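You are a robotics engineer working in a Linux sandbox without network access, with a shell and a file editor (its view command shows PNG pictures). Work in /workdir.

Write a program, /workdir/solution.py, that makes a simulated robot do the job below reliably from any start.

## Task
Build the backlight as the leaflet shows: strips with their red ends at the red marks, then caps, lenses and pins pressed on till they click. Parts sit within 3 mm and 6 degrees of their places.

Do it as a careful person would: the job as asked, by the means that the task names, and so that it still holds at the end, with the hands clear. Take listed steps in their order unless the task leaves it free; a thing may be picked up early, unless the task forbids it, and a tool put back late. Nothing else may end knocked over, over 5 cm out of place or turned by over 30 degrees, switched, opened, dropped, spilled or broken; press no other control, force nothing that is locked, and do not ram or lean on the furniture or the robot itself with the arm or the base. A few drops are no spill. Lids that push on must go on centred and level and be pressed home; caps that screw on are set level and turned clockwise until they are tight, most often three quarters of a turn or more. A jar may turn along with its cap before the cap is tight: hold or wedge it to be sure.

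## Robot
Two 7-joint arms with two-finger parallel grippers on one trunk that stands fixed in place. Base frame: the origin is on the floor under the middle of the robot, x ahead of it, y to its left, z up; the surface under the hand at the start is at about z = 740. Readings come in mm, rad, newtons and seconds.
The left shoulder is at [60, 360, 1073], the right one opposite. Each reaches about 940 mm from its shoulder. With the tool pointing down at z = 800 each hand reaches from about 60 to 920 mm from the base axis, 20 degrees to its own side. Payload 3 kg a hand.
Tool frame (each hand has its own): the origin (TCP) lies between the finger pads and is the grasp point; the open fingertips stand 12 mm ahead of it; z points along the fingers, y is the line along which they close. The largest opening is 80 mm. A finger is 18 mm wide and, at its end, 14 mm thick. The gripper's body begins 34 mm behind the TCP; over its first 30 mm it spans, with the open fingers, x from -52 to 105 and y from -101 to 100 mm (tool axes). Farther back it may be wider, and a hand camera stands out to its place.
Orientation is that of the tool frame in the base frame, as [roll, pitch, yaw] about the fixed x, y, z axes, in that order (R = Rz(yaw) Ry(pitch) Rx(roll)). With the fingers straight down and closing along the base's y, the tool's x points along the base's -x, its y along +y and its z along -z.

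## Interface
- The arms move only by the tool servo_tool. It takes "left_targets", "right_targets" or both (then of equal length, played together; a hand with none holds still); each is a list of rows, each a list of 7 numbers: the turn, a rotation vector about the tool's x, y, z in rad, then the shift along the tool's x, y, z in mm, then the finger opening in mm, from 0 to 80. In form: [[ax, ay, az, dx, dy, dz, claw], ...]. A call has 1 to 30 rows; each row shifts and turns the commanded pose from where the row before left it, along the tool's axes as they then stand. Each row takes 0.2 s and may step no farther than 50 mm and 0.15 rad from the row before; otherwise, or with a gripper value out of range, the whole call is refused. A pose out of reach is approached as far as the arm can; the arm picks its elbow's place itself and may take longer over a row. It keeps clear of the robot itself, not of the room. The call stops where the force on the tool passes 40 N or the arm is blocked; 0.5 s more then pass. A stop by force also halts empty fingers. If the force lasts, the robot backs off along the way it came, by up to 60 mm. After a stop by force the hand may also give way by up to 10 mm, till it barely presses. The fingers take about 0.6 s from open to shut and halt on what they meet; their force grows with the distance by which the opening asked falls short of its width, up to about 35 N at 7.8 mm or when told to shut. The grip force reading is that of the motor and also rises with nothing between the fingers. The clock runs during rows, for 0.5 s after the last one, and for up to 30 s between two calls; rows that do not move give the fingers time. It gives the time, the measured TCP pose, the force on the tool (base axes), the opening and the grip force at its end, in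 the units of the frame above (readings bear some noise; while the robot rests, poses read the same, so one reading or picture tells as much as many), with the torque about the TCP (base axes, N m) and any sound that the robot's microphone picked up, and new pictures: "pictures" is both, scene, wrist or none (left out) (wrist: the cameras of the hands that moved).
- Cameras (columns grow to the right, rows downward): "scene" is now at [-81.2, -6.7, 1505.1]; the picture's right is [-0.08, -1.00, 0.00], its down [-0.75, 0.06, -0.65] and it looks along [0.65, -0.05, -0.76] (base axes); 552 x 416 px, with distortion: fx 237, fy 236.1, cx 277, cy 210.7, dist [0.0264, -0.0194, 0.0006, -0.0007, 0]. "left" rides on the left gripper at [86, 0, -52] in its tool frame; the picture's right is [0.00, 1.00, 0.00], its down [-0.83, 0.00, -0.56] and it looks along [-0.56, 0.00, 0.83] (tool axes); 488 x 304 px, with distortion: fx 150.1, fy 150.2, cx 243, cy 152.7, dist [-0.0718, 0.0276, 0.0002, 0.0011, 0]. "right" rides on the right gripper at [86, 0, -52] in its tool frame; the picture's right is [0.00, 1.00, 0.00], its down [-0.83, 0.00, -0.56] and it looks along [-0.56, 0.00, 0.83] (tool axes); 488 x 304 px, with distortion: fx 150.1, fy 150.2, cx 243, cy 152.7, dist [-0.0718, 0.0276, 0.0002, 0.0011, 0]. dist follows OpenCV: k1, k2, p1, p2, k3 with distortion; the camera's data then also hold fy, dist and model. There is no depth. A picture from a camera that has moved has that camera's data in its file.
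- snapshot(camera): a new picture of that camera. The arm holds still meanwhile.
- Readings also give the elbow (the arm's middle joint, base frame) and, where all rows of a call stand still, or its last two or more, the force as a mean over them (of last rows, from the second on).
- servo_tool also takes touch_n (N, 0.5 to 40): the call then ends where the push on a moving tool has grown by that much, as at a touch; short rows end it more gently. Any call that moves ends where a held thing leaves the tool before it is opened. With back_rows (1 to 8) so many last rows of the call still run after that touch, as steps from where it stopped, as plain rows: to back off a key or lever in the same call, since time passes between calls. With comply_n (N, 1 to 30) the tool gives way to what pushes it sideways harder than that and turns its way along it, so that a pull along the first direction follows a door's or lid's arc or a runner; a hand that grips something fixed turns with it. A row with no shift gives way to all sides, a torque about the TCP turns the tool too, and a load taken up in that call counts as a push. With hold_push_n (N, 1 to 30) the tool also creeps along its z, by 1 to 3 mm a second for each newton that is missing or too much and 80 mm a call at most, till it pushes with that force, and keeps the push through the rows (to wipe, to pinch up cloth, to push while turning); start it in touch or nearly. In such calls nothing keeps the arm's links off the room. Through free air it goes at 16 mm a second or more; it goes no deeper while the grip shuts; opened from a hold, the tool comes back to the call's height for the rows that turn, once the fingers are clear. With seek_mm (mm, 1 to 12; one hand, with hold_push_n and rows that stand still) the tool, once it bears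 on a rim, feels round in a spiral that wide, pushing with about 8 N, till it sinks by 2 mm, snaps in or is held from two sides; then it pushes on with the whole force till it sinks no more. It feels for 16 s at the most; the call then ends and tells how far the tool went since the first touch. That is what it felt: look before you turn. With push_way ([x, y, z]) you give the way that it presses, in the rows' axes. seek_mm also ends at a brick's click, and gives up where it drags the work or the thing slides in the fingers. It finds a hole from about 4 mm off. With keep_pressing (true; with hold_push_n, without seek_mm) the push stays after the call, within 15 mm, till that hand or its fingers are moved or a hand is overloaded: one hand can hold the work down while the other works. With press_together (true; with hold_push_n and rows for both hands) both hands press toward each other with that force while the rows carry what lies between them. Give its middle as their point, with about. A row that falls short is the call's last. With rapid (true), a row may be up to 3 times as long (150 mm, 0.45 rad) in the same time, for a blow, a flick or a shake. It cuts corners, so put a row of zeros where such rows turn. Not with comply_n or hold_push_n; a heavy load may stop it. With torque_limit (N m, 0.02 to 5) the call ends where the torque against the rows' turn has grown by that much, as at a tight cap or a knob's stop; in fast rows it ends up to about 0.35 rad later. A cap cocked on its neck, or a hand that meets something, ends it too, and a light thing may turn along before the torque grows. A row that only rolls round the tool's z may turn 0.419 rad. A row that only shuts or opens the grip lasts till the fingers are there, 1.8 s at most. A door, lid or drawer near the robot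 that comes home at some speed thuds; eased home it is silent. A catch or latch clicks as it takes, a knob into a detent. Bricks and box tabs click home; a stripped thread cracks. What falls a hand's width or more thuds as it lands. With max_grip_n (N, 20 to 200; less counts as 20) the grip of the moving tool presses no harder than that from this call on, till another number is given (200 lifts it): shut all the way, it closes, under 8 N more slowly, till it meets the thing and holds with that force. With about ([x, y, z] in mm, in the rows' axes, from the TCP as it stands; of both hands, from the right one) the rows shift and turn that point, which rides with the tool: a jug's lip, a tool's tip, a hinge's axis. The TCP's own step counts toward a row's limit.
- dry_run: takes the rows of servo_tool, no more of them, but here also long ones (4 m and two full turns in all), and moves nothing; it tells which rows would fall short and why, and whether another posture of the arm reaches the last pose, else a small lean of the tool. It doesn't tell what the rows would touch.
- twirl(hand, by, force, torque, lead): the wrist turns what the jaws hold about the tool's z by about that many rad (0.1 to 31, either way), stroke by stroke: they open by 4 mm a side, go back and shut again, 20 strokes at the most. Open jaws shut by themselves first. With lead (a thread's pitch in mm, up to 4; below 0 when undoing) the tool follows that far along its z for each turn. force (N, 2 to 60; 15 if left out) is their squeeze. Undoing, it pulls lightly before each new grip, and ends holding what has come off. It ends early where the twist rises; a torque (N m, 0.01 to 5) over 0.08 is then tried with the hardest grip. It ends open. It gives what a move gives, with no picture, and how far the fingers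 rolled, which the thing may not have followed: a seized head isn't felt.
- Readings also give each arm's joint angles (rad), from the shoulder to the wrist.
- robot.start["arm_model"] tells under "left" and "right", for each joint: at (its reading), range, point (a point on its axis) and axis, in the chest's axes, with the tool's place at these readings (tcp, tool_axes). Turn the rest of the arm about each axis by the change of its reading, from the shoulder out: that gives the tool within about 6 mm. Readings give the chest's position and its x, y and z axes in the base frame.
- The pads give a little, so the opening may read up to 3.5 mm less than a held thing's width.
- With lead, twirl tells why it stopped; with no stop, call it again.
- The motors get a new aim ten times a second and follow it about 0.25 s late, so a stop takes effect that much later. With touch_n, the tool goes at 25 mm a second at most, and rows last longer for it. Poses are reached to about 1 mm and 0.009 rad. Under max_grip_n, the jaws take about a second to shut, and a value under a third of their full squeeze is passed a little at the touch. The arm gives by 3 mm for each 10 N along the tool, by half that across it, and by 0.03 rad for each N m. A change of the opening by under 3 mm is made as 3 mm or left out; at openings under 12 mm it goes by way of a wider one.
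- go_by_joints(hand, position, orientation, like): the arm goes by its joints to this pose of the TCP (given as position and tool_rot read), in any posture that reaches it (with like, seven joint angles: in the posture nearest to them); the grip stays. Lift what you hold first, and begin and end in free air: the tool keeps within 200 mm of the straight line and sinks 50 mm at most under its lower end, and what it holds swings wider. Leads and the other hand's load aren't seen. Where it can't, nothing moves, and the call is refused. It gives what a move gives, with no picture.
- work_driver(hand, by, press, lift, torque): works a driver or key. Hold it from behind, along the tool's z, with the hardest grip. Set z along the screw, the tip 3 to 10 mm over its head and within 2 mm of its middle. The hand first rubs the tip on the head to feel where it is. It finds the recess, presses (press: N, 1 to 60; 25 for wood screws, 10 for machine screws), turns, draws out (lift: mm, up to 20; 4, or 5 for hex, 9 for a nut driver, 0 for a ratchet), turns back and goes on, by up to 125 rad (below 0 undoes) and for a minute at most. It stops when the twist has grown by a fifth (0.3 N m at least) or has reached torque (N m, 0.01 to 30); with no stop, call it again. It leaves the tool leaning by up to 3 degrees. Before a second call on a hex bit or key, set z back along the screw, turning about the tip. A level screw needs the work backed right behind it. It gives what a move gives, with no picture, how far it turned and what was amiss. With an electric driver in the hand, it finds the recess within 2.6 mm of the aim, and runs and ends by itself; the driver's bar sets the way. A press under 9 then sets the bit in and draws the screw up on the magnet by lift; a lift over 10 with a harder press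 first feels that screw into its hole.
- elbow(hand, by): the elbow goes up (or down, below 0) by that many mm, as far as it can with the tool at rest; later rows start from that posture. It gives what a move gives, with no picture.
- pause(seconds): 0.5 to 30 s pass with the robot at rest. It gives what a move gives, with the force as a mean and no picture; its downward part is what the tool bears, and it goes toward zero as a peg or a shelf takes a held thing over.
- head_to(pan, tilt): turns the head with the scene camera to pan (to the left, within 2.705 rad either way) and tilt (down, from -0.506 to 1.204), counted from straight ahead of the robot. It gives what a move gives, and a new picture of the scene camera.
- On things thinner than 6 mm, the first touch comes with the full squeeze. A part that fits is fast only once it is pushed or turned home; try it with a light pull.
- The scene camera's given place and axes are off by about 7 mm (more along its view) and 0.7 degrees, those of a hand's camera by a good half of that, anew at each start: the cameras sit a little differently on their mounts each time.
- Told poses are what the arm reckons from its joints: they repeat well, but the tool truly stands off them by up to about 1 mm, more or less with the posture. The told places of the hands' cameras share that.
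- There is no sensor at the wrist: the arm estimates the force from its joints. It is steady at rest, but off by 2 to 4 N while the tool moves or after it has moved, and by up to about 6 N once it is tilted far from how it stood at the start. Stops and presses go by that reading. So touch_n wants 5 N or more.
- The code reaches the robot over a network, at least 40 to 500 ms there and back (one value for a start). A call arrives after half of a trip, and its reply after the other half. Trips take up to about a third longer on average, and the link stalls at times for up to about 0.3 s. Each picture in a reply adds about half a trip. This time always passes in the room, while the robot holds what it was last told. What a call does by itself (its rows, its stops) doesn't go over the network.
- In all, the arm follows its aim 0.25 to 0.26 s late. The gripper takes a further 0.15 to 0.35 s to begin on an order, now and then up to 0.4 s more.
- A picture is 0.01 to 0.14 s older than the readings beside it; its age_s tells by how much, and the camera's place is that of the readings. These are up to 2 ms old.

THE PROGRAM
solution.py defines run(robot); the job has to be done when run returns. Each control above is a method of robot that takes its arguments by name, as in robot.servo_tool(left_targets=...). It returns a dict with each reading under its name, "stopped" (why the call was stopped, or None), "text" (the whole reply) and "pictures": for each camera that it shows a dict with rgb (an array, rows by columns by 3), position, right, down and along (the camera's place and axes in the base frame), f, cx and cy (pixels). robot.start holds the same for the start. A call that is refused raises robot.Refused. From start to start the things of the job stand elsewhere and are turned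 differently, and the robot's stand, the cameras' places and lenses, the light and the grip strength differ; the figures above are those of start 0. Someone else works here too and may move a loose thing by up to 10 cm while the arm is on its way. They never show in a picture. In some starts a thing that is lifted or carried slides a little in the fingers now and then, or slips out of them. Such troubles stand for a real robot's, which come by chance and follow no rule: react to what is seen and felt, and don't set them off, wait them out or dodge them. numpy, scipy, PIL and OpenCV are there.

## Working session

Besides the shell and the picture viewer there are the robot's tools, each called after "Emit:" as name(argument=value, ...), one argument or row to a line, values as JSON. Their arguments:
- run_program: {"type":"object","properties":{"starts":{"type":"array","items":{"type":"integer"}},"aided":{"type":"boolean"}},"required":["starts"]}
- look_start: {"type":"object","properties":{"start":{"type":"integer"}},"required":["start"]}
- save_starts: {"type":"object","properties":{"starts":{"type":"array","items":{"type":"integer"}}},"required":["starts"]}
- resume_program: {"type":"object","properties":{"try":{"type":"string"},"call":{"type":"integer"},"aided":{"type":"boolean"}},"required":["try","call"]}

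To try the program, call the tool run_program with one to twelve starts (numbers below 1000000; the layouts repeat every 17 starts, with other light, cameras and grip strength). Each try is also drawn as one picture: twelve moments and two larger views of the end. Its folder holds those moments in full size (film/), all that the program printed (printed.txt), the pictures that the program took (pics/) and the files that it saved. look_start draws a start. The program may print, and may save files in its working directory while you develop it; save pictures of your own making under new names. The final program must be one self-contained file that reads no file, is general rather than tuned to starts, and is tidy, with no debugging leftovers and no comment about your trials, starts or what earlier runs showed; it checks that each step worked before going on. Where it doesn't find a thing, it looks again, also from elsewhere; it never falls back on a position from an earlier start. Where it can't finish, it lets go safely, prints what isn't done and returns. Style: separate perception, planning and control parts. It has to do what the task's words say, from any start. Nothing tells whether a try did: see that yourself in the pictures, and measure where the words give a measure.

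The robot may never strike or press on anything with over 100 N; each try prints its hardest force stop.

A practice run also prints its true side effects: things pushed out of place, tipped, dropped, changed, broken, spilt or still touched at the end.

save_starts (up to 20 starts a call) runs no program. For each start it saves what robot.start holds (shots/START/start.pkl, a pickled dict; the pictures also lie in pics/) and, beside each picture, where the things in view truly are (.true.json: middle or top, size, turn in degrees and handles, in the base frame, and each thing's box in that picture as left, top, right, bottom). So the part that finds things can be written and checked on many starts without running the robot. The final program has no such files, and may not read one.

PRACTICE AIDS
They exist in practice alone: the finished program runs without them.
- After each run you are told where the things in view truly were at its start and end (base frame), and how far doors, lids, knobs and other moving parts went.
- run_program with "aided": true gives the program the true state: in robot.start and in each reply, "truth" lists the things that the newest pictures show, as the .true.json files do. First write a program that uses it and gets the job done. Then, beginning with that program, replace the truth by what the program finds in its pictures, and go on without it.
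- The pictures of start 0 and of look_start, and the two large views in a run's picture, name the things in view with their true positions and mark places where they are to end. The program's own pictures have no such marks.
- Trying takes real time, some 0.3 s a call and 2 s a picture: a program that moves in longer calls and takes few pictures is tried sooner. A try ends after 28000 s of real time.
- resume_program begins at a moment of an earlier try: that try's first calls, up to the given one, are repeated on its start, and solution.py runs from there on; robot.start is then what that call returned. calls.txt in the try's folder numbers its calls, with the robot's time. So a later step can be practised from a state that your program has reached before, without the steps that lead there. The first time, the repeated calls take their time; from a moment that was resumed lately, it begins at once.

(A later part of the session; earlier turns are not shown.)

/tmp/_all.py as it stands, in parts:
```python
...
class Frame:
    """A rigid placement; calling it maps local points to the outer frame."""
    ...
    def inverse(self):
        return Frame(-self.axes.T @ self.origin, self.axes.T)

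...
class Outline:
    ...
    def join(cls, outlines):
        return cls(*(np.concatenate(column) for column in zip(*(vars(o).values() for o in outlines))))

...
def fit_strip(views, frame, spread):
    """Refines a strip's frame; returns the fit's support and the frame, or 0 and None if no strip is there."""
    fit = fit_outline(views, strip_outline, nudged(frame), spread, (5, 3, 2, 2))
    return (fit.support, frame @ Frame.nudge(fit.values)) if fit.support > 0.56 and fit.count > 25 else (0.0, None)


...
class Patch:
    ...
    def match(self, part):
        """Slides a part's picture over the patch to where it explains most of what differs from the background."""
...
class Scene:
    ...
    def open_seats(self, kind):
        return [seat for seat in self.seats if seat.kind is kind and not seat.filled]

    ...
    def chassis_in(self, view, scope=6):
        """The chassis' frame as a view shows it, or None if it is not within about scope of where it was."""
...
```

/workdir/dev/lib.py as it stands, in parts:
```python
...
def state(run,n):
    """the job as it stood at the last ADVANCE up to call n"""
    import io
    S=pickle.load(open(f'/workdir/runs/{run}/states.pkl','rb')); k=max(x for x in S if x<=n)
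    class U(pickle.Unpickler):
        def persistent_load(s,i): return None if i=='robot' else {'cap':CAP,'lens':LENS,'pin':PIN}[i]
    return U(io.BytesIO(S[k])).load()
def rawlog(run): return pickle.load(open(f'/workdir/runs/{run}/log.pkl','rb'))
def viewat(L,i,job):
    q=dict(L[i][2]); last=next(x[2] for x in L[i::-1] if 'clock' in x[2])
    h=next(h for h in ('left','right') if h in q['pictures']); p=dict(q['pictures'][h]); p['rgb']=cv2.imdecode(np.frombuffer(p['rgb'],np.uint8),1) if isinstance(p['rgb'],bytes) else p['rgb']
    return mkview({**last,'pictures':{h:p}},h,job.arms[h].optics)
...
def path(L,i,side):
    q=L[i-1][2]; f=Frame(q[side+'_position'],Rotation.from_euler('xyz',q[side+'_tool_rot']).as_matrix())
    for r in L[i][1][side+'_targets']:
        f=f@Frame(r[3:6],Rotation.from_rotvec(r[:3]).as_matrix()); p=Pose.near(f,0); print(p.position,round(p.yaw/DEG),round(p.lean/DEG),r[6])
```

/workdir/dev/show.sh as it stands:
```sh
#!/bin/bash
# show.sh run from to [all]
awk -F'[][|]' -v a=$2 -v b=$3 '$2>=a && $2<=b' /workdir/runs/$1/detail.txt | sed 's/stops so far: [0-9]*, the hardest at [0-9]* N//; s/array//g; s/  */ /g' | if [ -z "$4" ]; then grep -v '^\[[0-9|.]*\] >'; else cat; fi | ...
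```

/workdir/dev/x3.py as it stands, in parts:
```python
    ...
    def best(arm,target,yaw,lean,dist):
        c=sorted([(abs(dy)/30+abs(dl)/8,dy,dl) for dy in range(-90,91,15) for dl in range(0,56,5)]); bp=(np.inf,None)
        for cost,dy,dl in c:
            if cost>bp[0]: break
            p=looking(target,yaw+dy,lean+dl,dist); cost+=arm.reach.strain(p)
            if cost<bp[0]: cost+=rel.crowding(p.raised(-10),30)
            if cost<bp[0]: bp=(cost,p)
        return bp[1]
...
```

View /workdir/v/a.png

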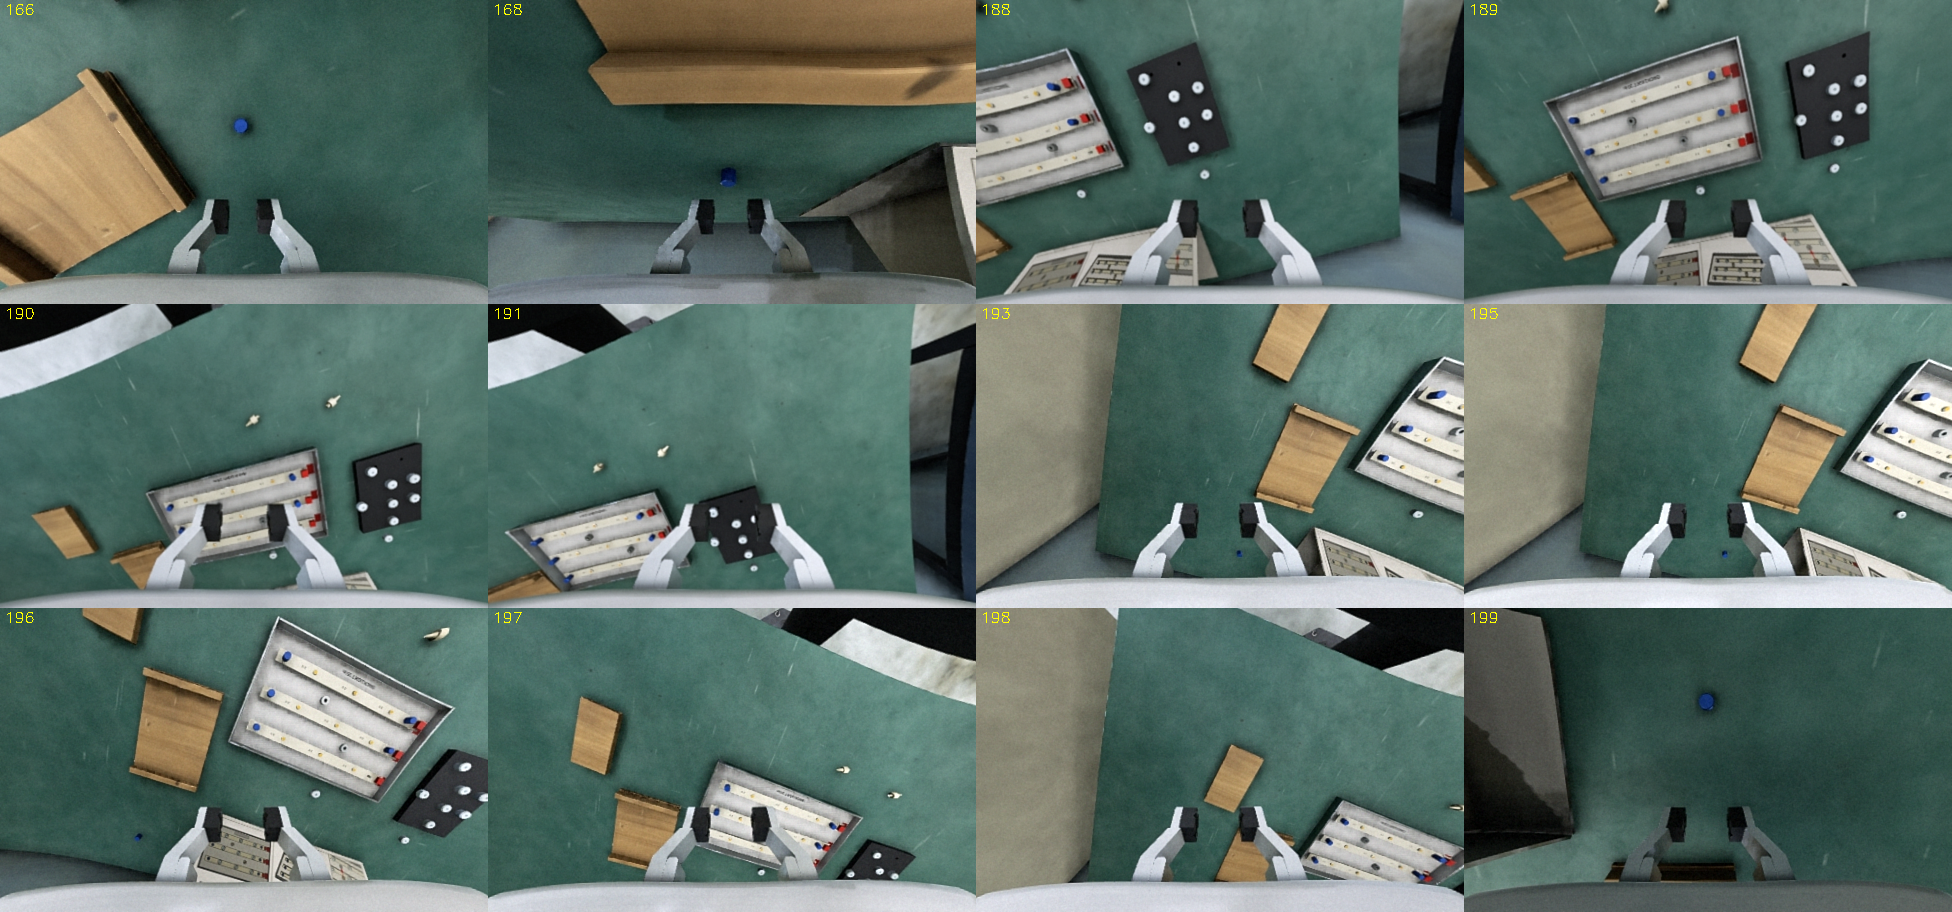

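```bash
cd /workdir; W=200 dev/show.sh 038_start326 30 85 | cut -c1-190; cat > dev/s1.py <<'E'
"""lengthwise and crosswise error of each strip just after it was laid"""
from lib import *
import re,os
out=[]
for d in sorted(glob.glob('/workdir/runs/03[678]_start*')):
    run=os.path.basename(d); D=open(d+'/detail.txt').read().split('\n'); L=rawlog(run); res=[]
    for j,l in enumerate(D):
        if not l.endswith('LAID'): continue
        n=int(re.match(r'\[(\d+)',l)[1]); job=state(run,n-1); sc=job.scene; v=viewat(L,n,job); v.rgb=v.rgb.astype(np.float32)
        ch=sc.chassis_in(v,18) or sc.chassis; best=[]
        for seat in sc.open_seats(None):
            s,f=fit_strip([v],ch@Frame(seat.point),(2,2,3,.02,.03,.01))
            if f: best.append((s,(ch@Frame(seat.point)).inverse()@f))
        if best:
            s,e=max(best,key=lambda p:p[0]); res.append(f'[{n}] {e.origin[0]:+.1f} {e.origin[1]:+.1f} {e.origin[2]:+.1f}'); out.append(e.origin)
    print(run[-3:],' | '.join(res))
out=np.array(out); print(len(out),np.sort(abs(out[:,0]))[-12:])
E
cd dev; python3 s1.py
```

```text
[33|149.9] lower right (674,-122,768.3 y180 l0) over -0.1 xy [-0.1 0.2] yaw 0.22 F [0.7 0.1 0.9] 
[34|151.3] grip 18.8 [-0.1 -0.1 7.3] seating
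[35|155.2] chassis (([608.5, 89.2, 740.6]), -87.47)
[35|155.2] in hand (([-0.5, 0.2, 0.4]), ([ 0.1, -0.4, -0.2]))
[36|156.7] chassis (([608.3, 88.8, 740.9]), -87.48)
[36|156.7] in hand (([0.3, 0. , 0.3]), ([-0.2, -0.1, 0. ]))
[37|158.9] lower right (548,86,760.5 y93 l0) over 0.7 xy [ 0.7 -0.4] yaw 0.05 F [-0.7 2.6 2.7] touch 
[41|166.4] chassis (([608.7, 89.5, 740.6]), -87.37)
[41|166.4] LAID
[41|166.4] ADVANCE None
[47|189.2] lower right (674,-172,768.2 y180 l0) over -0.0 xy [0.5 0.2] yaw -0.01 F [0.3 1.6 1.5] 
[48|190.6] grip 18.8 [ 0.5 -0.2 7.3] seating
[49|194.5] chassis (([608.6, 88.8, 740.6]), -87.42)
[49|194.5] in hand (([-0.1, -0. , -0. ]), ([ 0.1, -0.1, 0. ]))
[50|196.0] chassis (([608.5, 89. , 740.9]), -87.47)
[50|196.0] in hand (([-0.3, 0.3, 0.1]), ([ 0.1, -0.2, 0. ]))
[51|198.1] lower right (608,88,761.1 y92 l0) over 0.3 xy [0.5 0.3] yaw 0.04 F [-0.3 0.1 3.6] 
[55|205.5] chassis (([608.7, 89.5, 740.5]), -87.44)
[55|205.5] LAID
[55|205.5] ADVANCE None
[61|228.2] lower right (674,-222,768.2 y180 l0) over -0.6 xy [ 0. -0.1] yaw 0.09 F [1.1 1. 2.1] 
[62|229.7] grip 18.8 [0. 0. 6.8] seating
[63|233.5] chassis (([608.7, 88.8, 740.9]), -87.52)
[63|233.5] in hand (([-0.1, 0.1, 0.2]), ([ 0.3, -0.2, -0. ]))
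[64|235.1] chassis (([608.4, 89.2, 740.9]), -87.53)
[64|235.1] in hand (([-0.2, -0. , 0.1]), ([ 0.2, -0.2, 0. ]))
[65|237.2] lower right (668,92,760.4 y92 l0) over 0.4 xy [0.3 0.8] yaw -0.09 F [0.8 2. 1.5] 
[69|244.8] chassis (([608.6, 89.7, 741. ]), -87.47)
[69|244.8] LAID
[73|256.6] chassis (([607.5, 89.3, 741. ]), -87.35)
[73|256.6] ADVANCE cap
[75|263.8] INSPECT right gone T cap d[-49.4 -37.6 -1.3] t0 y43.0
[75|263.8] ADVANCE cap
[76|266.6] INSPECT right cap[ 570.3 -339.2 758.3] t0 y0 q0.99 T cap d[-0.3 0.2 -1.3] t0 y123.0
[77|269.5] examine 2 cap[ 570.3 -339.1 758.3] t0 y0 q0.98 q [0.99, 0.96] T cap d[-0.3 0.1 -1.3] t0 y123.0
[78|271.8] lower right (570,-339,767.8 y-45 l0) over -0.5 xy [0.2 0.1] yaw -0.01 F [1.9 1.6 0.5] 
[79|273.2] grip 10.8 [0. 0. 9.] seating
[80|276.3] chassis (([608.7, 90. , 740.9]), -87.52)
[82|279.4] lower right (675,-42,768.4 y-45 l0) over 6.6 xy [ 0.6 -0.5] yaw -0.13 F [-0.3 1. -0.2] touch 
[84|281.0] PRESS 13 -1/3@4.8 -0/2@2.2 xy [ 0.2 -0.4] op 10.6
300 [76] -0.5 +0.4 +0.5 | [126] -0.4 -0.2 +0.9 | [176] -0.7 +0.0 +0.6
301 [79] +0.5 +0.7 +0.7 | [101] +0.6 +0.4 +0.5
302 [84] -0.3 -0.0 +0.7 | [137] +0.5 -0.4 +0.8 | [191] -0.8 +0.4 +1.1
303 [254] -0.1 +0.1 +0.0 | [765] -0.4 +0.1 +1.1
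304 [83] +0.6 +0.3 +0.3 | [132] -0.3 +0.1 +0.9
305 [83] +0.4 -0.6 +0.4
306 [90] +0.7 -0.2 +0.4 | [176] -0.3 -0.0 +0.3
307 [78] +0.4 -0.0 +0.6 | [132] +0.1 -0.3 +0.5 | [168] +0.3 +0.1 -0.2 | [216] -0.1 -0.2 +0.4 | [238] +0.1 -0.2 -0.5
308 [74] -0.2 -0.0 +0.7 | [128] -0.3 +0.1 +0.1 | [178] +0.1 -0.8 +0.5
309 [82] +0.7 +0.4 +1.0 | [130] -0.2 +0.4 +1.0 | [185] +0.3 +0.3 +0.1
310 [133] -0.4 +0.5 +0.1
311 [77] +0.4 -0.5 +0.8 | [128] +0.2 +0.5 +0.4 | [181] -0.7 +0.0 +0.2
312 [102] -0.0 +0.3 +0.2 | [175] +0.6 +0.3 -0.2 | [237] +0.5 +0.2 -0.1
313 [106] -0.5 +0.5 -0.2 | [195] -0.1 -0.3 +0.7
314 
315 [156] +0.3 +0.2 +0.8 | [230] +0.6 -0.3 -0.0
316 [105] +0.2 -0.3 +0.8 | [177] -0.7 +0.6 +0.5 | [247] -0.3 -0.3 +0.4
317 [171] -0.5 -0.1 +0.1 | [265] -0.2 +0.1 -0.6 | [354] -0.3 -0.3 +0.1
320 [42] -0.6 -0.5 +0.7 | [61] +0.4 +0.2 +0.1 | [76] -0.4 +0.2 -0.4
321 [39] +0.3 +0.3 +0.6 | [53] -0.1 +0.4 +1.0 | [67] +0.1 +0.5 +0.8
322 [44] +0.1 -0.2 +0.6 | [58] +0.4 +0.7 +0.3 | [73] +0.5 -0.3 -0.1
323 [43] +0.8 -0.3 +0.5 | [57] +0.2 +0.3 +0.8 | [70] -0.2 -0.5 +0.3
324 [40] +0.2 +0.5 +0.8 | [53] -0.5 -0.3 -0.3 | [66] -0.1 +0.8 -0.7
325 [41] -0.4 -0.4 +0.1 | [55] +0.4 -0.5 -0.1 | [68] +0.1 -0.2 +0.4
326 [41] +0.2 +0.6 +0.8 | [55] -0.6 +0.1 +1.2 | [69] -0.4 +0.2 +0.7
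327 [39] +0.1 +0.3 +0.7 | [53] +0.1 +0.2 +0.8 | [67] +0.0 +0.4 -0.2
328 [41] -0.5 +0.1 +0.6 | [55] +0.7 +0.7 +0.7 | [69] +0.4 +0.4 +0.5
329 [44] -0.4 +0.4 +0.5 | [58] +0.2 -0.2 -0.1 | [73] -0.1 +0.2 -0.4
330 [48] -0.5 -0.1 +0.3 | [61] -0.5 -0.2 +0.6 | [74] -0.9 +0.2 +0.5
331 [44] +0.3 +0.2 +0.7 | [62] -0.1 -0.1 +0.4 | [76] +0.0 +0.2 +0.1
79 [0.62 0.64 0.65 0.66 0.66 0.68 0.69 0.71 0.74 0.8  0.82 0.9 ]
```

```bash
cd /workdir; ls; ls runs | tail -30; wc -l src/*.py; cat dev/mk.sh; cat dev/s1.py; cat dev/lib.py
```

```text
__pycache__
bak
dev
pics
runs
shots
solution.py
src
start0
v
036_start300
036_start301
036_start302
036_start303
036_start304
036_start305
036_start306
036_start307
036_start308
036_start309
036_start310
036_start311
037_start312
037_start313
037_start314
037_start315
037_start316
037_start317
038_start320
038_start321
038_start322
038_start323
038_start324
038_start325
038_start326
038_start327
038_start328
038_start329
038_start330
038_start331
   337 src/a_geometry.py
   284 src/b1_view.py
   297 src/b2_chassis.py
   222 src/b3_parts.py
   301 src/b4_scene.py
    62 src/c1_reach.py
    59 src/c2_relief.py
   440 src/c3_planner.py
   234 src/d_arm.py
   486 src/e_job.py
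  2722 total
#!/bin/bash
# mk.sh [experiment files...] : builds solution.py with the harness
cd /workdir; cat src/*.py dev/harness.py "$@" > solution.py; python3 -m py_compile solution.py && echo built
"""lengthwise and crosswise error of each strip just after it was laid"""
from lib import *
import re,os
out=[]
for d in sorted(glob.glob('/workdir/runs/03[678]_start*')):
    run=os.path.basename(d); D=open(d+'/detail.txt').read().split('\n'); L=rawlog(run); res=[]
    for j,l in enumerate(D):
        if not l.endswith('LAID'): continue
        n=int(re.match(r'\[(\d+)',l)[1]); job=state(run,n-1); sc=job.scene; v=viewat(L,n,job); v.rgb=v.rgb.astype(np.float32)
        ch=sc.chassis_in(v,18) or sc.chassis; best=[]
        for seat in sc.open_seats(None):
            s,f=fit_strip([v],ch@Frame(seat.point),(2,2,3,.02,.03,.01))
            if f: best.append((s,(ch@Frame(seat.point)).inverse()@f))
        if best:
            s,e=max(best,key=lambda p:p[0]); res.append(f'[{n}] {e.origin[0]:+.1f} {e.origin[1]:+.1f} {e.origin[2]:+.1f}'); out.append(e.origin)
    print(run[-3:],' | '.join(res))
out=np.array(out); print(len(out),np.sort(abs(out[:,0]))[-12:])
import glob,pickle,json,sys,time
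_src=''.join(open(f).read() for f in sorted(glob.glob('/workdir/src/*.py')))
open('/tmp/_all.py','w').write(_src)
sys.path.insert(0,'/tmp')
from _all import *
import _all; sys.modules['solmod']=_all
np.set_printoptions(precision=2, suppress=True, linewidth=170)
def mkview(r,h,optics): return View(r['pictures'][h],optics,Frame(r[h+'_position'],Rotation.from_euler('xyz',r[h+'_tool_rot']).as_matrix()),r[h+'_opening'])
def truth(s):
    things={}
    for c in ('scene','left','right'):
        for t in json.load(open(f'/workdir/shots/{s}/pics/000_{c}.true.json'))['things']: things[(t['name'],tuple(t['centre']))]=t
    return list(things.values())
def draw(view,items,k=3,crop=None):
    im=cv2.resize(view.rgb.clip(0,255).astype(np.uint8),None,fx=k,fy=k,interpolation=cv2.INTER_CUBIC)
    for j,(frame,of) in enumerate(items):
        o=of(frame.inverse()(view.camera.origin)); P=frame(o.points)
        if not len(P): continue
        vis,found,n,off=view.find_edges(P,o,frame.axes,2); px=view.project(P)
        for p,a,b,d in zip(px,vis,found,off):
            if a: cv2.circle(im,tuple(((p+.5)*k*16).astype(int).tolist()),16,(0,255,0) if b and abs(d)<.7 else (255,0,255),-1,cv2.LINE_AA,4)
    if crop is not None:
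        c=view.project(crop[0]); r=crop[1]
        im=cv2.getRectSubPix(im,(int(2*r*k),int(2*r*k)),tuple(((c+.5)*k).tolist()))
    return im
def sheet(ims,cols,path='/workdir/v/a.png'):
    H=max(i.shape[0] for i in ims);W=max(i.shape[1] for i in ims)
    ims=[cv2.copyMakeBorder(i,0,H-i.shape[0],0,W-i.shape[1],0) for i in ims]
    while len(ims)%cols: ims.append(ims[0]*0)
    cv2.imwrite(path,np.vstack([np.hstack(ims[i:i+cols]) for i in range(0,len(ims),cols)])[...,::-1])
def loadlog(run):
    L=pickle.load(open(glob.glob(f'/workdir/runs/{run}*/log.pkl')[0],'rb'))
    for n,k,q in L:
        for p in q['pictures'].values():
            if isinstance(p['rgb'],bytes): p['rgb']=cv2.imdecode(np.frombuffer(p['rgb'],np.uint8),1)
    return L

def views(L,optics):
    out={}; last=None
    for i,(n,k,q) in enumerate(L):
        if 'clock' in q: last=q
        for h in ('left','right'):
            if h in q['pictures']: out[i,h]=mkview({**last,'pictures':q['pictures']},h,optics[h])
    return out
from scipy.optimize import least_squares
def dims(V,model,par,sig={},reaches=(3,2,1.5,1.5)):
    """model(p,view)->[(frame,outline)] with a point count that is stable under small changes"""
    names=list(par); x=np.array([par[n] for n in names],float); x0=x.copy(); S=np.array([sig.get(n,3.) for n in names])
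    for reach in reaches:
        J=[];M=[];G=[]
        for v in V:
            items=model(dict(zip(names,x)),v); alts=[model(dict(zip(names,x+1e-4*e)),v) for e in np.eye(len(x))]
            for j,(f,o) in enumerate(items):
                if not len(o.points) or any(len(a[j][1].points)!=len(o.points) for a in alts): continue
                P=f(o.points); vis,found,n,off=v.find_edges(P,o,f.axes,reach); b=v.project(P)
                J.append(np.array([((v.project(a[j][0](a[j][1].points))-b)*n).sum(1)*1e4 for a in alts]).T[found]); M.append(off[found])
        J=np.vstack(J);M=np.concatenate(M); d=np.zeros(len(x))
        for sc in (1.5,.8,.4,.4):
            w=1/(1+((M-J@d)/sc)**2)/.25; H=(J.T*w)@J+np.diag(1/S**2); d=np.linalg.solve(H,(J.T*w)@M-(x-x0)/S**2)
        x=x+d
    sd=np.sqrt(np.diag(np.linalg.inv(H)))
    print(' '.join(f'{n}={a:.2f}±{b:.2f}' for n,a,b in zip(names,x,sd)),'n',len(M),'med',np.median(abs(M-J@d)).round(2))
    return dict(zip(names,x))

def recal(run):
    """optics, scene after the calibration of a run of the whole job"""
    import os
    c=f'/tmp/cal_{run}.pkl'
    L=loadlog(run)
    if os.path.exists(c): return (L,*pickle.load(open(c,'rb')))
    import re
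    D=open(f'/workdir/runs/{run}/detail.txt').read()
    m=re.findall(r'\[(\d+)\|[\d.]+\] SURVEY table ([\d.]+)',D); n,table=int(m[1][0]),float(m[1][1])
    O={h:Optics() for h in ('left','right')}; V=views(L[:n+1],O); V={k:v for k,v in V.items() if k[0]>0}
    by={h:[v for (i,s),v in V.items() if s==h] for h in O}
    for h in O: balance_colours(by[h][:4],740)
    sc=Scene(); sc.furniture=find_furniture(by['left'][:4]+by['right'][:4],740); sc.table=table
    for h in O: calibrate(by[h],Frame.level((*sc.chassis.origin[:2],table),sc.chassis.yaw))
    sc.survey(by['left']+by['right'])
    pickle.dump((O,sc),open(c,'wb')); return L,O,sc

def state(run,n):
    """the job as it stood at the last ADVANCE up to call n"""
    import io
    S=pickle.load(open(f'/workdir/runs/{run}/states.pkl','rb')); k=max(x for x in S if x<=n)
    class U(pickle.Unpickler):
        def persistent_load(s,i): return None if i=='robot' else {'cap':CAP,'lens':LENS,'pin':PIN}[i]
    return U(io.BytesIO(S[k])).load()
def rawlog(run): return pickle.load(open(f'/workdir/runs/{run}/log.pkl','rb'))
def viewat(L,i,job):
    q=dict(L[i][2]); last=next(x[2] for x in L[i::-1] if 'clock' in x[2])
    h=next(h for h in ('left','right') if h in q['pictures']); p=dict(q['pictures'][h]); p['rgb']=cv2.imdecode(np.frombuffer(p['rgb'],np.uint8),1) if isinstance(p['rgb'],bytes) else p['rgb']
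    return mkview({**last,'pictures':{h:p}},h,job.arms[h].optics)
def crop(view,point,r,k,marks=()):
    im=cv2.resize((view.rgb*view.optics.gain).clip(0,255).astype(np.uint8),None,fx=k,fy=k,interpolation=cv2.INTER_CUBIC)
    for P in marks:
        for p in view.project(np.reshape(P,(-1,3))): cv2.circle(im,tuple(((p+.5)*k*16).astype(int).tolist()),14,(255,0,255),-1,cv2.LINE_AA,4)
    return cv2.getRectSubPix(im,(int(2*r*k),int(2*r*k)),tuple(((view.project(point)+.5)*k).tolist()))

def path(L,i,side):
    q=L[i-1][2]; f=Frame(q[side+'_position'],Rotation.from_euler('xyz',q[side+'_tool_rot']).as_matrix())
    for r in L[i][1][side+'_targets']:
        f=f@Frame(r[3:6],Rotation.from_rotvec(r[:3]).as_matrix()); p=Pose.near(f,0); print(p.position,round(p.yaw/DEG),round(p.lean/DEG),r[6])
```

```bash
cd /workdir; cat src/e_job.py
```

```text
# =============================================================================
# The job
# =============================================================================

class Job:
    """Works through the leaflet's steps; after a setback it takes stock and goes on."""

    STAGES = (None, CAP, LENS, PIN)
    PATIENCE = 11
    HOVER = 22.0
    CLOSE_LOOK = 125.0

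    def __init__(self, robot):
        self.scene = Scene()
        self.arms = {side: Arm(robot, side) for side in ("left", "right")}
        self.surveys = 0
        self.attempts = []

    def build(self):
        if self.persevere(self.get_ready, lambda: all(arm.optics.calibrated for arm in self.arms.values())):
            all(self.finish_stage(kind) for kind in self.STAGES)

    def persevere(self, step, done, limit=PATIENCE):
        """Repeats a step until done() holds, taking stock after each setback; returns whether it came to hold."""
        setbacks, upset = 0, False
        for _ in range(3 * limit):
            if done() or setbacks > limit:
                break
            try:
                if upset:
                    self.take_stock()
                upset = False
                step()
            except TROUBLES as setback:
                print(f"Trying again: {setback}.")
                setbacks, upset = setbacks + 1, True
                self.get_clear()
        return done()

    def finish_stage(self, kind):
        for _ in range(3):
            while self.scene.open_seats(kind):
                count = len(self.scene.open_seats(kind))
                if not self.persevere(lambda: self.advance(kind), lambda: len(self.scene.open_seats(kind)) < count):
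                    return False
            if self.confirm(kind):
                return True
        return False

    def advance(self, kind):
        """One pick, unless a hand is loaded already, and one put."""
        if not any(arm.load for arm in self.arms.values()):
            if kind:
                self.fetch_part(kind)
            else:
                self.fetch_strip()
        for arm in self.arms.values():
            if arm.load and arm.load.part:
                (self.seat_part if arm.load.transfer.seating else self.set_down)(arm)
            elif arm.load:
                (self.lay_strip if arm.load.transfer.seating else self.rest_strip)(arm)

    # Getting about

    def plan(self, without=None):
        return Planner(self.scene, self.arms, without)

    def way(self, arm, goal):
        """A route to the goal, with the other arm out of the way."""
        for other in self.arms.values():
            if other is not arm:
                self.park(other)
        return self.route(arm, goal)

    def route(self, arm, goal):
        load = arm.load_points
        if arm.load and not arm.load.part:
            load = np.vstack([load, load + 15 * UP])
        route = goal and self.plan().route(arm.side, goal, load)
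        if not route:
            raise Setback(f"the {arm.side} arm finds no way")
        return route

    def park(self, arm):
        parking = self.plan().parking(arm.side)
        if np.linalg.norm(arm.pose.position - parking.position) > 20:
            arm.travel(self.route(arm, parking))

    def look_at(self, arm, point, distance=CLOSE_LOOK, slant=0.0, yaws=Planner.YAWS):
        _, pose = self.plan().look(arm.side, point, distance, slant, yaws)
        return arm.look(self.way(arm, pose))

    def nearest_arm(self, point):
        plan = self.plan()
        return min(self.arms.values(), key=lambda arm: plan.look(arm.side, point, self.CLOSE_LOOK)[0]
                   + apart(point, arm.reach.shoulder) / 100)

    def get_clear(self):
        """Lifts the hands out of the work."""
        for arm in self.arms.values():
            with contextlib.suppress(Setback):
                if arm.pose.position[2] < self.scene.table + 120:
                    arm.rise(45)
                    arm.move(arm.reach.within(arm.pose, 640), rest=1)

    def wind_up(self):
        """Lets go of what is still held, clears the hands and tells what isn't done."""
        for step in (self.let_go, self.park):
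            for arm in self.arms.values():
                try:
                    step(arm)
                except TROUBLES as setback:
                    print(f"While clearing up: {setback}.")
                    self.get_clear()
        undone = [str(seat) for seat in self.scene.seats if not seat.filled]
        print("Not done: " + ", ".join(undone) if undone else "The backlight is built.")

    def let_go(self, arm):
        """Puts a load back where it came from."""
        if arm.load:
            transfer = arm.load.transfer
            arm.travel(self.way(arm, transfer.pick.raised(self.HOVER)))
            arm.lower(transfer.pick, beyond=1)
            arm.release(transfer.opening)

    # Taking stock

    def overlook(self, arm):
        return [arm.look(self.way(arm, pose), claw=None if arm.load else 30)
                for pose in self.plan().stations(arm.side, self.surveys)]

    def take_stock(self):
        """Surveys the whole table, each time from other places; returns each arm's views."""
        views = {}
        for side, arm in self.arms.items():
            views[side] = self.overlook(arm)
            if not arm.optics.calibrated:
                balance_colours(views[side], self.scene.table)
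        self.surveys += 1
        self.scene.survey(views["left"] + views["right"])
        if "chassis" not in self.scene.furniture:
            raise Setback("the chassis is not in sight")
        return views

    def get_ready(self):
        """Finds everything, feels for the table's height and calibrates the hand cameras on the chassis."""
        views = self.take_stock()
        self.feel_table(self.arms["right"])
        for side in ("right", "left"):
            arm = self.arms[side]
            views[side] += [arm.look(self.way(arm, pose), claw=50) for pose in self.plan().calibration_looks(side)]
            chassis = calibrate(views[side], Frame.level((*self.scene.chassis.origin[:2], self.scene.table),
                                                         self.scene.chassis.yaw))
            if chassis is None:
                raise Setback(f"the {side} camera's views of the chassis don't agree")
        self.scene.survey(views["left"] + views["right"])

    def feel_table(self, arm):
        touch = self.plan().probe(arm.side)
        arm.travel(self.way(arm, touch and touch.raised(25)), claw=13)
        height = arm.lower(touch, beyond=15, pace=2)
        arm.rise(30)
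        if abs(height) > 14:
            raise Setback("the table is not where it was expected")
        self.scene.table += height

    def track_chassis(self, view):
        """The chassis' frame, from a view that shows much of it."""
        chassis = self.scene.track_chassis(view, 18)
        if chassis is None:
            raise Setback("the chassis is not where it was")
        return chassis

    def hover(self, arm, pose):
        """Goes to a pose over the chassis; returns the view from there and the chassis' frame as this arm sees it."""
        view = arm.look(self.way(arm, pose))
        chassis = self.scene.track_chassis(view)
        if chassis is None:
            chassis = self.track_chassis(self.look_at(arm, self.scene.chassis.origin, 200))
            view = arm.look(self.way(arm, pose))
        return view, chassis

    def confirm(self, kind):
        """Looks over the seats of one kind; those that two views show to be empty count as open again."""
        seats = [seat for seat in self.scene.seats if seat.kind is kind]
        unseen, suspects = list(seats), []

        def look():
            again = unseen[0] in suspects
            point = self.scene.chassis(unseen[0].point * (1 if again else (0.8, 0.5, 1)))
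            view = self.look_at(self.nearest_arm(point), point, 160 if again else 200)
            self.track_chassis(view)
            for seat in [seat for seat in unseen if apart(self.scene.chassis(seat.point), view.camera.origin) < 170]:
                filled = self.scene.shows_filled(view, seat)
                if filled or filled is not None and seat in suspects:
                    seat.filled = bool(filled)
                    unseen.remove(seat)
                elif filled is not None:
                    suspects.append(seat)

        self.persevere(look, lambda: not unseen, 3)
        return all(seat.filled for seat in seats)

    def draw(self, drag, name):
        """Moves a thing that the fingers can't get round."""
        if drag is None:
            raise Setback(f"a {name} can't be taken")
        arm = self.arms[drag.side]
        self.park(arm)
        arm.move(claw=drag.opening)
        arm.travel(self.way(arm, drag.start.raised(self.HOVER)))
        arm.drag(drag.start, drag.shift)

    def tried(self, point):
        return sum(apart(point, other) < 15 for other in self.attempts)

    # Strips

    def choose_strip(self):
        """The strip to take next; what lies on top or over the chassis goes first."""
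        def rank(strip):
            in_the_way = self.scene.over_chassis(strip(np.vstack(STRIP_PIECES))).any()
            return (self.tried(strip.origin) + 3 * self.scene.buried(strip) - 2 * in_the_way,
                    apart(strip.origin, self.scene.chassis.origin))

        if not self.scene.strips:
            raise Setback("no loose strip is in sight")
        return min(self.scene.strips, key=rank)

    def inspect_strip(self, strip):
        """Replaces a strip in the scene by what close views from above and from both sides show."""
        arm, plan = self.nearest_arm(strip.origin), self.plan()
        poses = [plan.look(arm.side, strip.origin, 170, slant * DEG, strip.yaw + (turn + vec(0, -20, 20)) * DEG)[1]
                 for slant, turn in ((32, 90), (0, 90), (32, -90))]
        views = [arm.look(self.way(arm, pose)) for pose in poses if pose]
        _, seen = trace_strip(views, strip, np.arange(-80, 81, 20) * DEG)
        self.scene.forget(strip)
        self.scene.strips.append(seen or strip)
        return seen or strip

    def fetch_strip(self):
        strip = self.inspect_strip(self.choose_strip())
        transfer = self.plan(strip).strip_transfer(strip, self.attempts)
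        self.attempts.append(strip.origin)
        if transfer is None:
            self.draw(self.plan(strip).strip_drag(strip), "strip")
            raise Setback("the fingers had no room round a strip")
        self.attempts.append(transfer.pick.position)
        arm = self.arms[transfer.side]
        view = arm.look(self.way(arm, transfer.pick.raised(30)), claw=transfer.opening)
        _, seen = fit_strip([view], strip, (3, 3, 1, 0.02, 0.01, 0.02))
        if seen is None:
            raise Setback("a strip is not where it was")
        transfer.pick = self.plan().laying(arm.side, transfer.hold, seen)
        arm.take(None, transfer)
        self.scene.forget(strip)
        self.attempts = [point for point in self.attempts if apart(point, strip.origin) > 15]

    def aim_strip(self, arm, view, place):
        """The pose that brings the strip in the hand, as a view shows it, to a place."""
        hold = strip_in_hand(view, arm.load.hold)
        if hold is None:
            raise Setback("the strip has shifted in the hand")
        arm.load.hold = hold
        return self.plan().laying(arm.side, hold, place)

    def rest_strip(self, arm):
        """Puts a strip down flat, to be taken afresh; one that stands on its edge is tipped onto its back."""
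        _, choice = self.plan().bed(arm.load.transfer, arm.load.hold)
        if choice is None:
            self.let_go(arm)
            raise Setback("there is no place for the strip")
        place, _, put = choice
        arm.travel(self.way(arm, put.raised(self.HOVER + 10)))
        arm.lower(put, beyond=0.5)
        face = (arm.tool @ arm.load.hold).axis
        if face[2] < 0.7:
            arm.move(arm.pose.moved(-12 * heading(bearing(face))), claw=arm.opening + 14, pace=4, rest=2)
        arm.release(40)
        self.scene.strips.append(place)

    def lay_strip(self, arm):
        transfer = arm.load.transfer
        _, choice = self.plan().bed(transfer, arm.load.hold)
        transfer.seating = False
        if choice is None:
            raise Setback("no rib can be reached with the strip")
        _, seat, put = choice
        view, chassis = self.hover(arm, put.raised(50))
        view = arm.look([self.aim_strip(arm, view, chassis @ Frame(seat.point)).raised(20)])
        chassis = self.scene.track_chassis(view) or chassis
        put = self.aim_strip(arm, view, chassis @ Frame(seat.point))
        if arm.feel_in(put, ON_STUDS) is None:
            raise Setback("the strip did not go over its studs")
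        arm.ease_off()
        arm.release(transfer.width + 6)
        view = self.look_at(arm, self.scene.chassis(seat.point), 170)
        seat.filled = True
        self.track_chassis(view)
        if not self.scene.shows_filled(view, seat):
            seat.filled = False
            raise Setback("the strip does not lie flat on its rib")

    # Caps, lenses and pins

    def choose_part(self, kind):
        """The most promising part; from afar a lens and a pin may be taken for each other."""
        def doubt(part):
            return (self.tried(part.centre) + 1.5 * (part.kind is not kind) + 0.5 * (not part.upright)
                    + self.scene.over_chassis(part.centre) + 2 * (part.quality < 0.7))

        parts = [part for part in self.scene.parts if part.kind is kind
                 or CAP not in (kind, part.kind) and not self.tried(part.centre)]
        if not parts:
            raise Setback(f"no loose {kind.name} is in sight")
        return min(parts, key=lambda part: (doubt(part), apart(part.centre, self.scene.chassis.origin)))

    def examine(self, views, part):
        """Replaces a part in the scene by what these close views show."""
        self.scene.forget(part)
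        ground = self.scene.ground()
        views = [view for view in views if view.overlooks(part, ground)] or views
        sightings = self.scene.identify(views, part, 6)
        best, latest = max(sighting.part.quality for sighting in sightings), sightings[-1].part.quality
        sightings = [sighting for sighting in sightings if sighting.part.quality > max(0.35, best / 2)]
        doubtful = len(sightings) < len(views) and best < 0.8 and not self.scene.over_chassis(part.centre)
        gone = (latest < 0.1 and views[-1].sees(part.centre + ring(6, 0, 6)).all()
                and not self.scene.over_chassis(part.centre, 30))
        if not sightings or doubtful or gone:
            raise Setback(f"a {part.kind.name} is not where it was")
        part = self.scene.settle(sightings, ground)
        self.scene.parts.append(part)
        return part

    def inspect(self, arm, part):
        """Looks closely at a part and its neighbours; returns the part, or None if it is gone, and the views."""
        views = [self.look_at(arm, part.centre)]
        if self.scene.over_chassis(part.centre, 25):
            self.scene.track_chassis(views[0])
        self.scene.review(views[0], part.centre, 50)
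        near = [other for other in self.scene.parts
                if (other.kind is CAP) == (part.kind is CAP) and apart(other.centre, part.centre) < 30]
        if not near:
            return None, views
        part = min(near, key=lambda other: apart(other.centre, part.centre))
        if not (part.upright or part.inverted) or self.scene.over_chassis(part.centre):
            yaws = part.yaw + (np.pi / 2 if part.kind is PIN else 0) + vec(0, -20, 20, 180, 160, 200) * DEG
            plan = self.plan()
            pose = (plan.look(arm.side, part.centre, 110, 30 * DEG, yaws)[1]
                    or plan.look(arm.side, part.centre, 110, 30 * DEG)[1])
            if pose:
                views.append(arm.look(self.way(arm, pose)))
                part = self.examine(views, part)
        return part, views

    def fetch_part(self, kind):
        part = self.choose_part(kind)
        self.attempts.append(part.centre)
        part, views = self.inspect(self.nearest_arm(part.centre), part)
        for _ in range(3):
            if part is None or part.kind is not kind or self.press_home(part):
                return
            transfer = self.plan(part).part_transfer(part)
            if transfer is None:
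                self.draw_out(part)
                return
            arm, planned = self.arms[transfer.side], part
            if views[0].optics is not arm.optics:
                views = [self.look_at(arm, part.centre)]
            hover = arm.look(self.way(arm, transfer.pick.raised(self.HOVER)), claw=transfer.opening)
            part = self.examine(views + [hover], part)
            if (part.kind is kind and np.linalg.norm(part.centre - planned.centre) < 2
                    and part.frame.axis @ planned.frame.axis > np.cos(8 * DEG)):
                break
            views.append(hover)
        else:
            raise Setback(f"the views of a {kind.name} don't agree")
        transfer.pick = transfer.pick.moved(part.centre - planned.centre)
        arm.take(part, transfer)
        self.scene.forget(part)
        if self.scene.over_chassis(part.centre):
            self.lift_out(arm, self.scene.chassis_in(hover))
        self.attempts = [point for point in self.attempts if apart(point, part.centre) > 15]

    def lift_out(self, arm, chassis):
        """Lifts a part out of the chassis, which is light; puts it back if the chassis comes along."""
        part, transfer = arm.load.part, arm.load.transfer
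        if part.kind is PIN and not self.scene.ground().clears(part.frame([SPIKE_TIP]), 1, 0):
            arm.move(arm.pose.moved(-4 * heading(part.yaw)), pace=4)
        now = self.scene.chassis_in(arm.look([arm.pose.raised(self.HOVER)]))
        if chassis and not (now and np.linalg.norm(now.origin - chassis.origin) < 5):
            arm.lower(transfer.pick)
            arm.release(transfer.opening)
            raise Setback(f"the chassis came along with a {part.kind.name}")

    def draw_out(self, part):
        drag = self.plan(part).drag(part, self.attempts)
        self.draw(drag, part.kind.name)
        part.centre = part.centre + 0.7 * drag.shift

    def press_home(self, part):
        """Presses a part that was left standing on its seat; returns whether it is home now."""
        seat = self.scene.seat_under(part)
        if seat is None:
            return False
        arm = self.nearest_arm(part.centre)
        put = self.plan(part).over_seat(arm.side, seat)
        _, chassis = self.hover(arm, put and put.raised(self.HOVER + 10))
        arm.clicked = False
        seat.filled = self.press_from_above(arm, part.kind, chassis(seat.point))
        if seat.filled:
            self.scene.forget(part)
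        return seat.filled

    def seat_part(self, arm):
        part, grip, transfer = arm.load.part, arm.load.hold.origin, arm.load.transfer
        _, choice = self.plan().seat(arm.side, part.kind, grip, transfer.put_lean)
        if choice is None:
            transfer.seating = False
            raise Setback(f"no seat can be reached with the {part.kind.name}")
        seat, put = choice
        transfer.seating = False
        place = self.scene.locate(*self.hover(arm, put.raised(self.HOVER)), seat)
        if place is None:
            raise Setback(f"the seat of the {seat} is covered")
        put = arm.feel_in(Pose.placing(grip, place, put.yaw, put.lean), ON_SEAT[part.kind])
        if put is None:
            raise Setback(f"the {part.kind.name} did not go onto its seat")
        arm.press(ON_SEAT[part.kind].push, put.raised(-0.8))
        arm.ease_off()
        centre = arm.tool(grip) - arm.height_over(put) * UP
        arm.release(transfer.width + 8)
        seat.filled = arm.clicked or self.press_from_above(arm, part.kind, centre)
        if not seat.filled:
            raise Setback(f"the {part.kind.name} did not click")

    def press_from_above(self, arm, kind, centre):
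        """Presses a part home with the fingertips, which stay apart for a pin's spike; returns whether it is home."""
        home = self.plan().pressing(arm.side, centre + kind.half_height * UP)
        arm.travel([home.raised(self.HOVER)], claw=8.5 if kind is PIN else 0)
        arm.lower(home)
        arm.press(45, home.raised(-3))
        all_the_way = arm.force[2] > 35 and abs(arm.height_over(home)) < 0.6
        arm.ease_off()
        arm.rise(30)
        if all_the_way and not arm.clicked:
            print(f"No click was heard, but the {kind.name} sits at its full depth.")
        return arm.clicked or all_the_way

    def set_down(self, arm):
        """Puts a part down in its new attitude, on a place that a look has shown to be free."""
        part, transfer = arm.load.part, arm.load.transfer
        _, choice = self.plan().place(arm.side, part, arm.load.hold, transfer.put_lean)
        if choice is None:
            self.let_go(arm)
            raise Setback(f"there is no place for the {part.kind.name}")
        place, put = choice
        view = self.look_at(arm, place)
        self.scene.review(view, place, 50)
        in_holder = place[2] > self.scene.table + 1
        seen = find_hole(view, place) if in_holder else place
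        if seen is None or not (in_holder or is_table(view.colours(place + ring(15, 0))).mean() > 0.7):
            raise Setback(f"the place for the {part.kind.name} is not free")
        put = put.moved(seen - place)
        arm.travel(self.way(arm, put.raised(self.HOVER)))
        if not in_holder:
            arm.lower(put, beyond=0.5)
        elif arm.feel_in(put, IN_HOLDER) is None:
            self.let_go(arm)
            raise Setback("the pin did not go into the holder")
        placed = Part.at(part.kind, arm.tool @ arm.load.hold)
        placed.centre = seen + placed.clearance * UP
        arm.release(transfer.width + 12)
        self.scene.parts.append(placed)
        self.scene.half_turned = placed if part.inverted and not placed.inverted else None


def run(robot):
    job = Job(robot)
    try:
        job.build()
    except Exception as error:
        print(f"Giving up: {error!r}.")
    job.wind_up()
```

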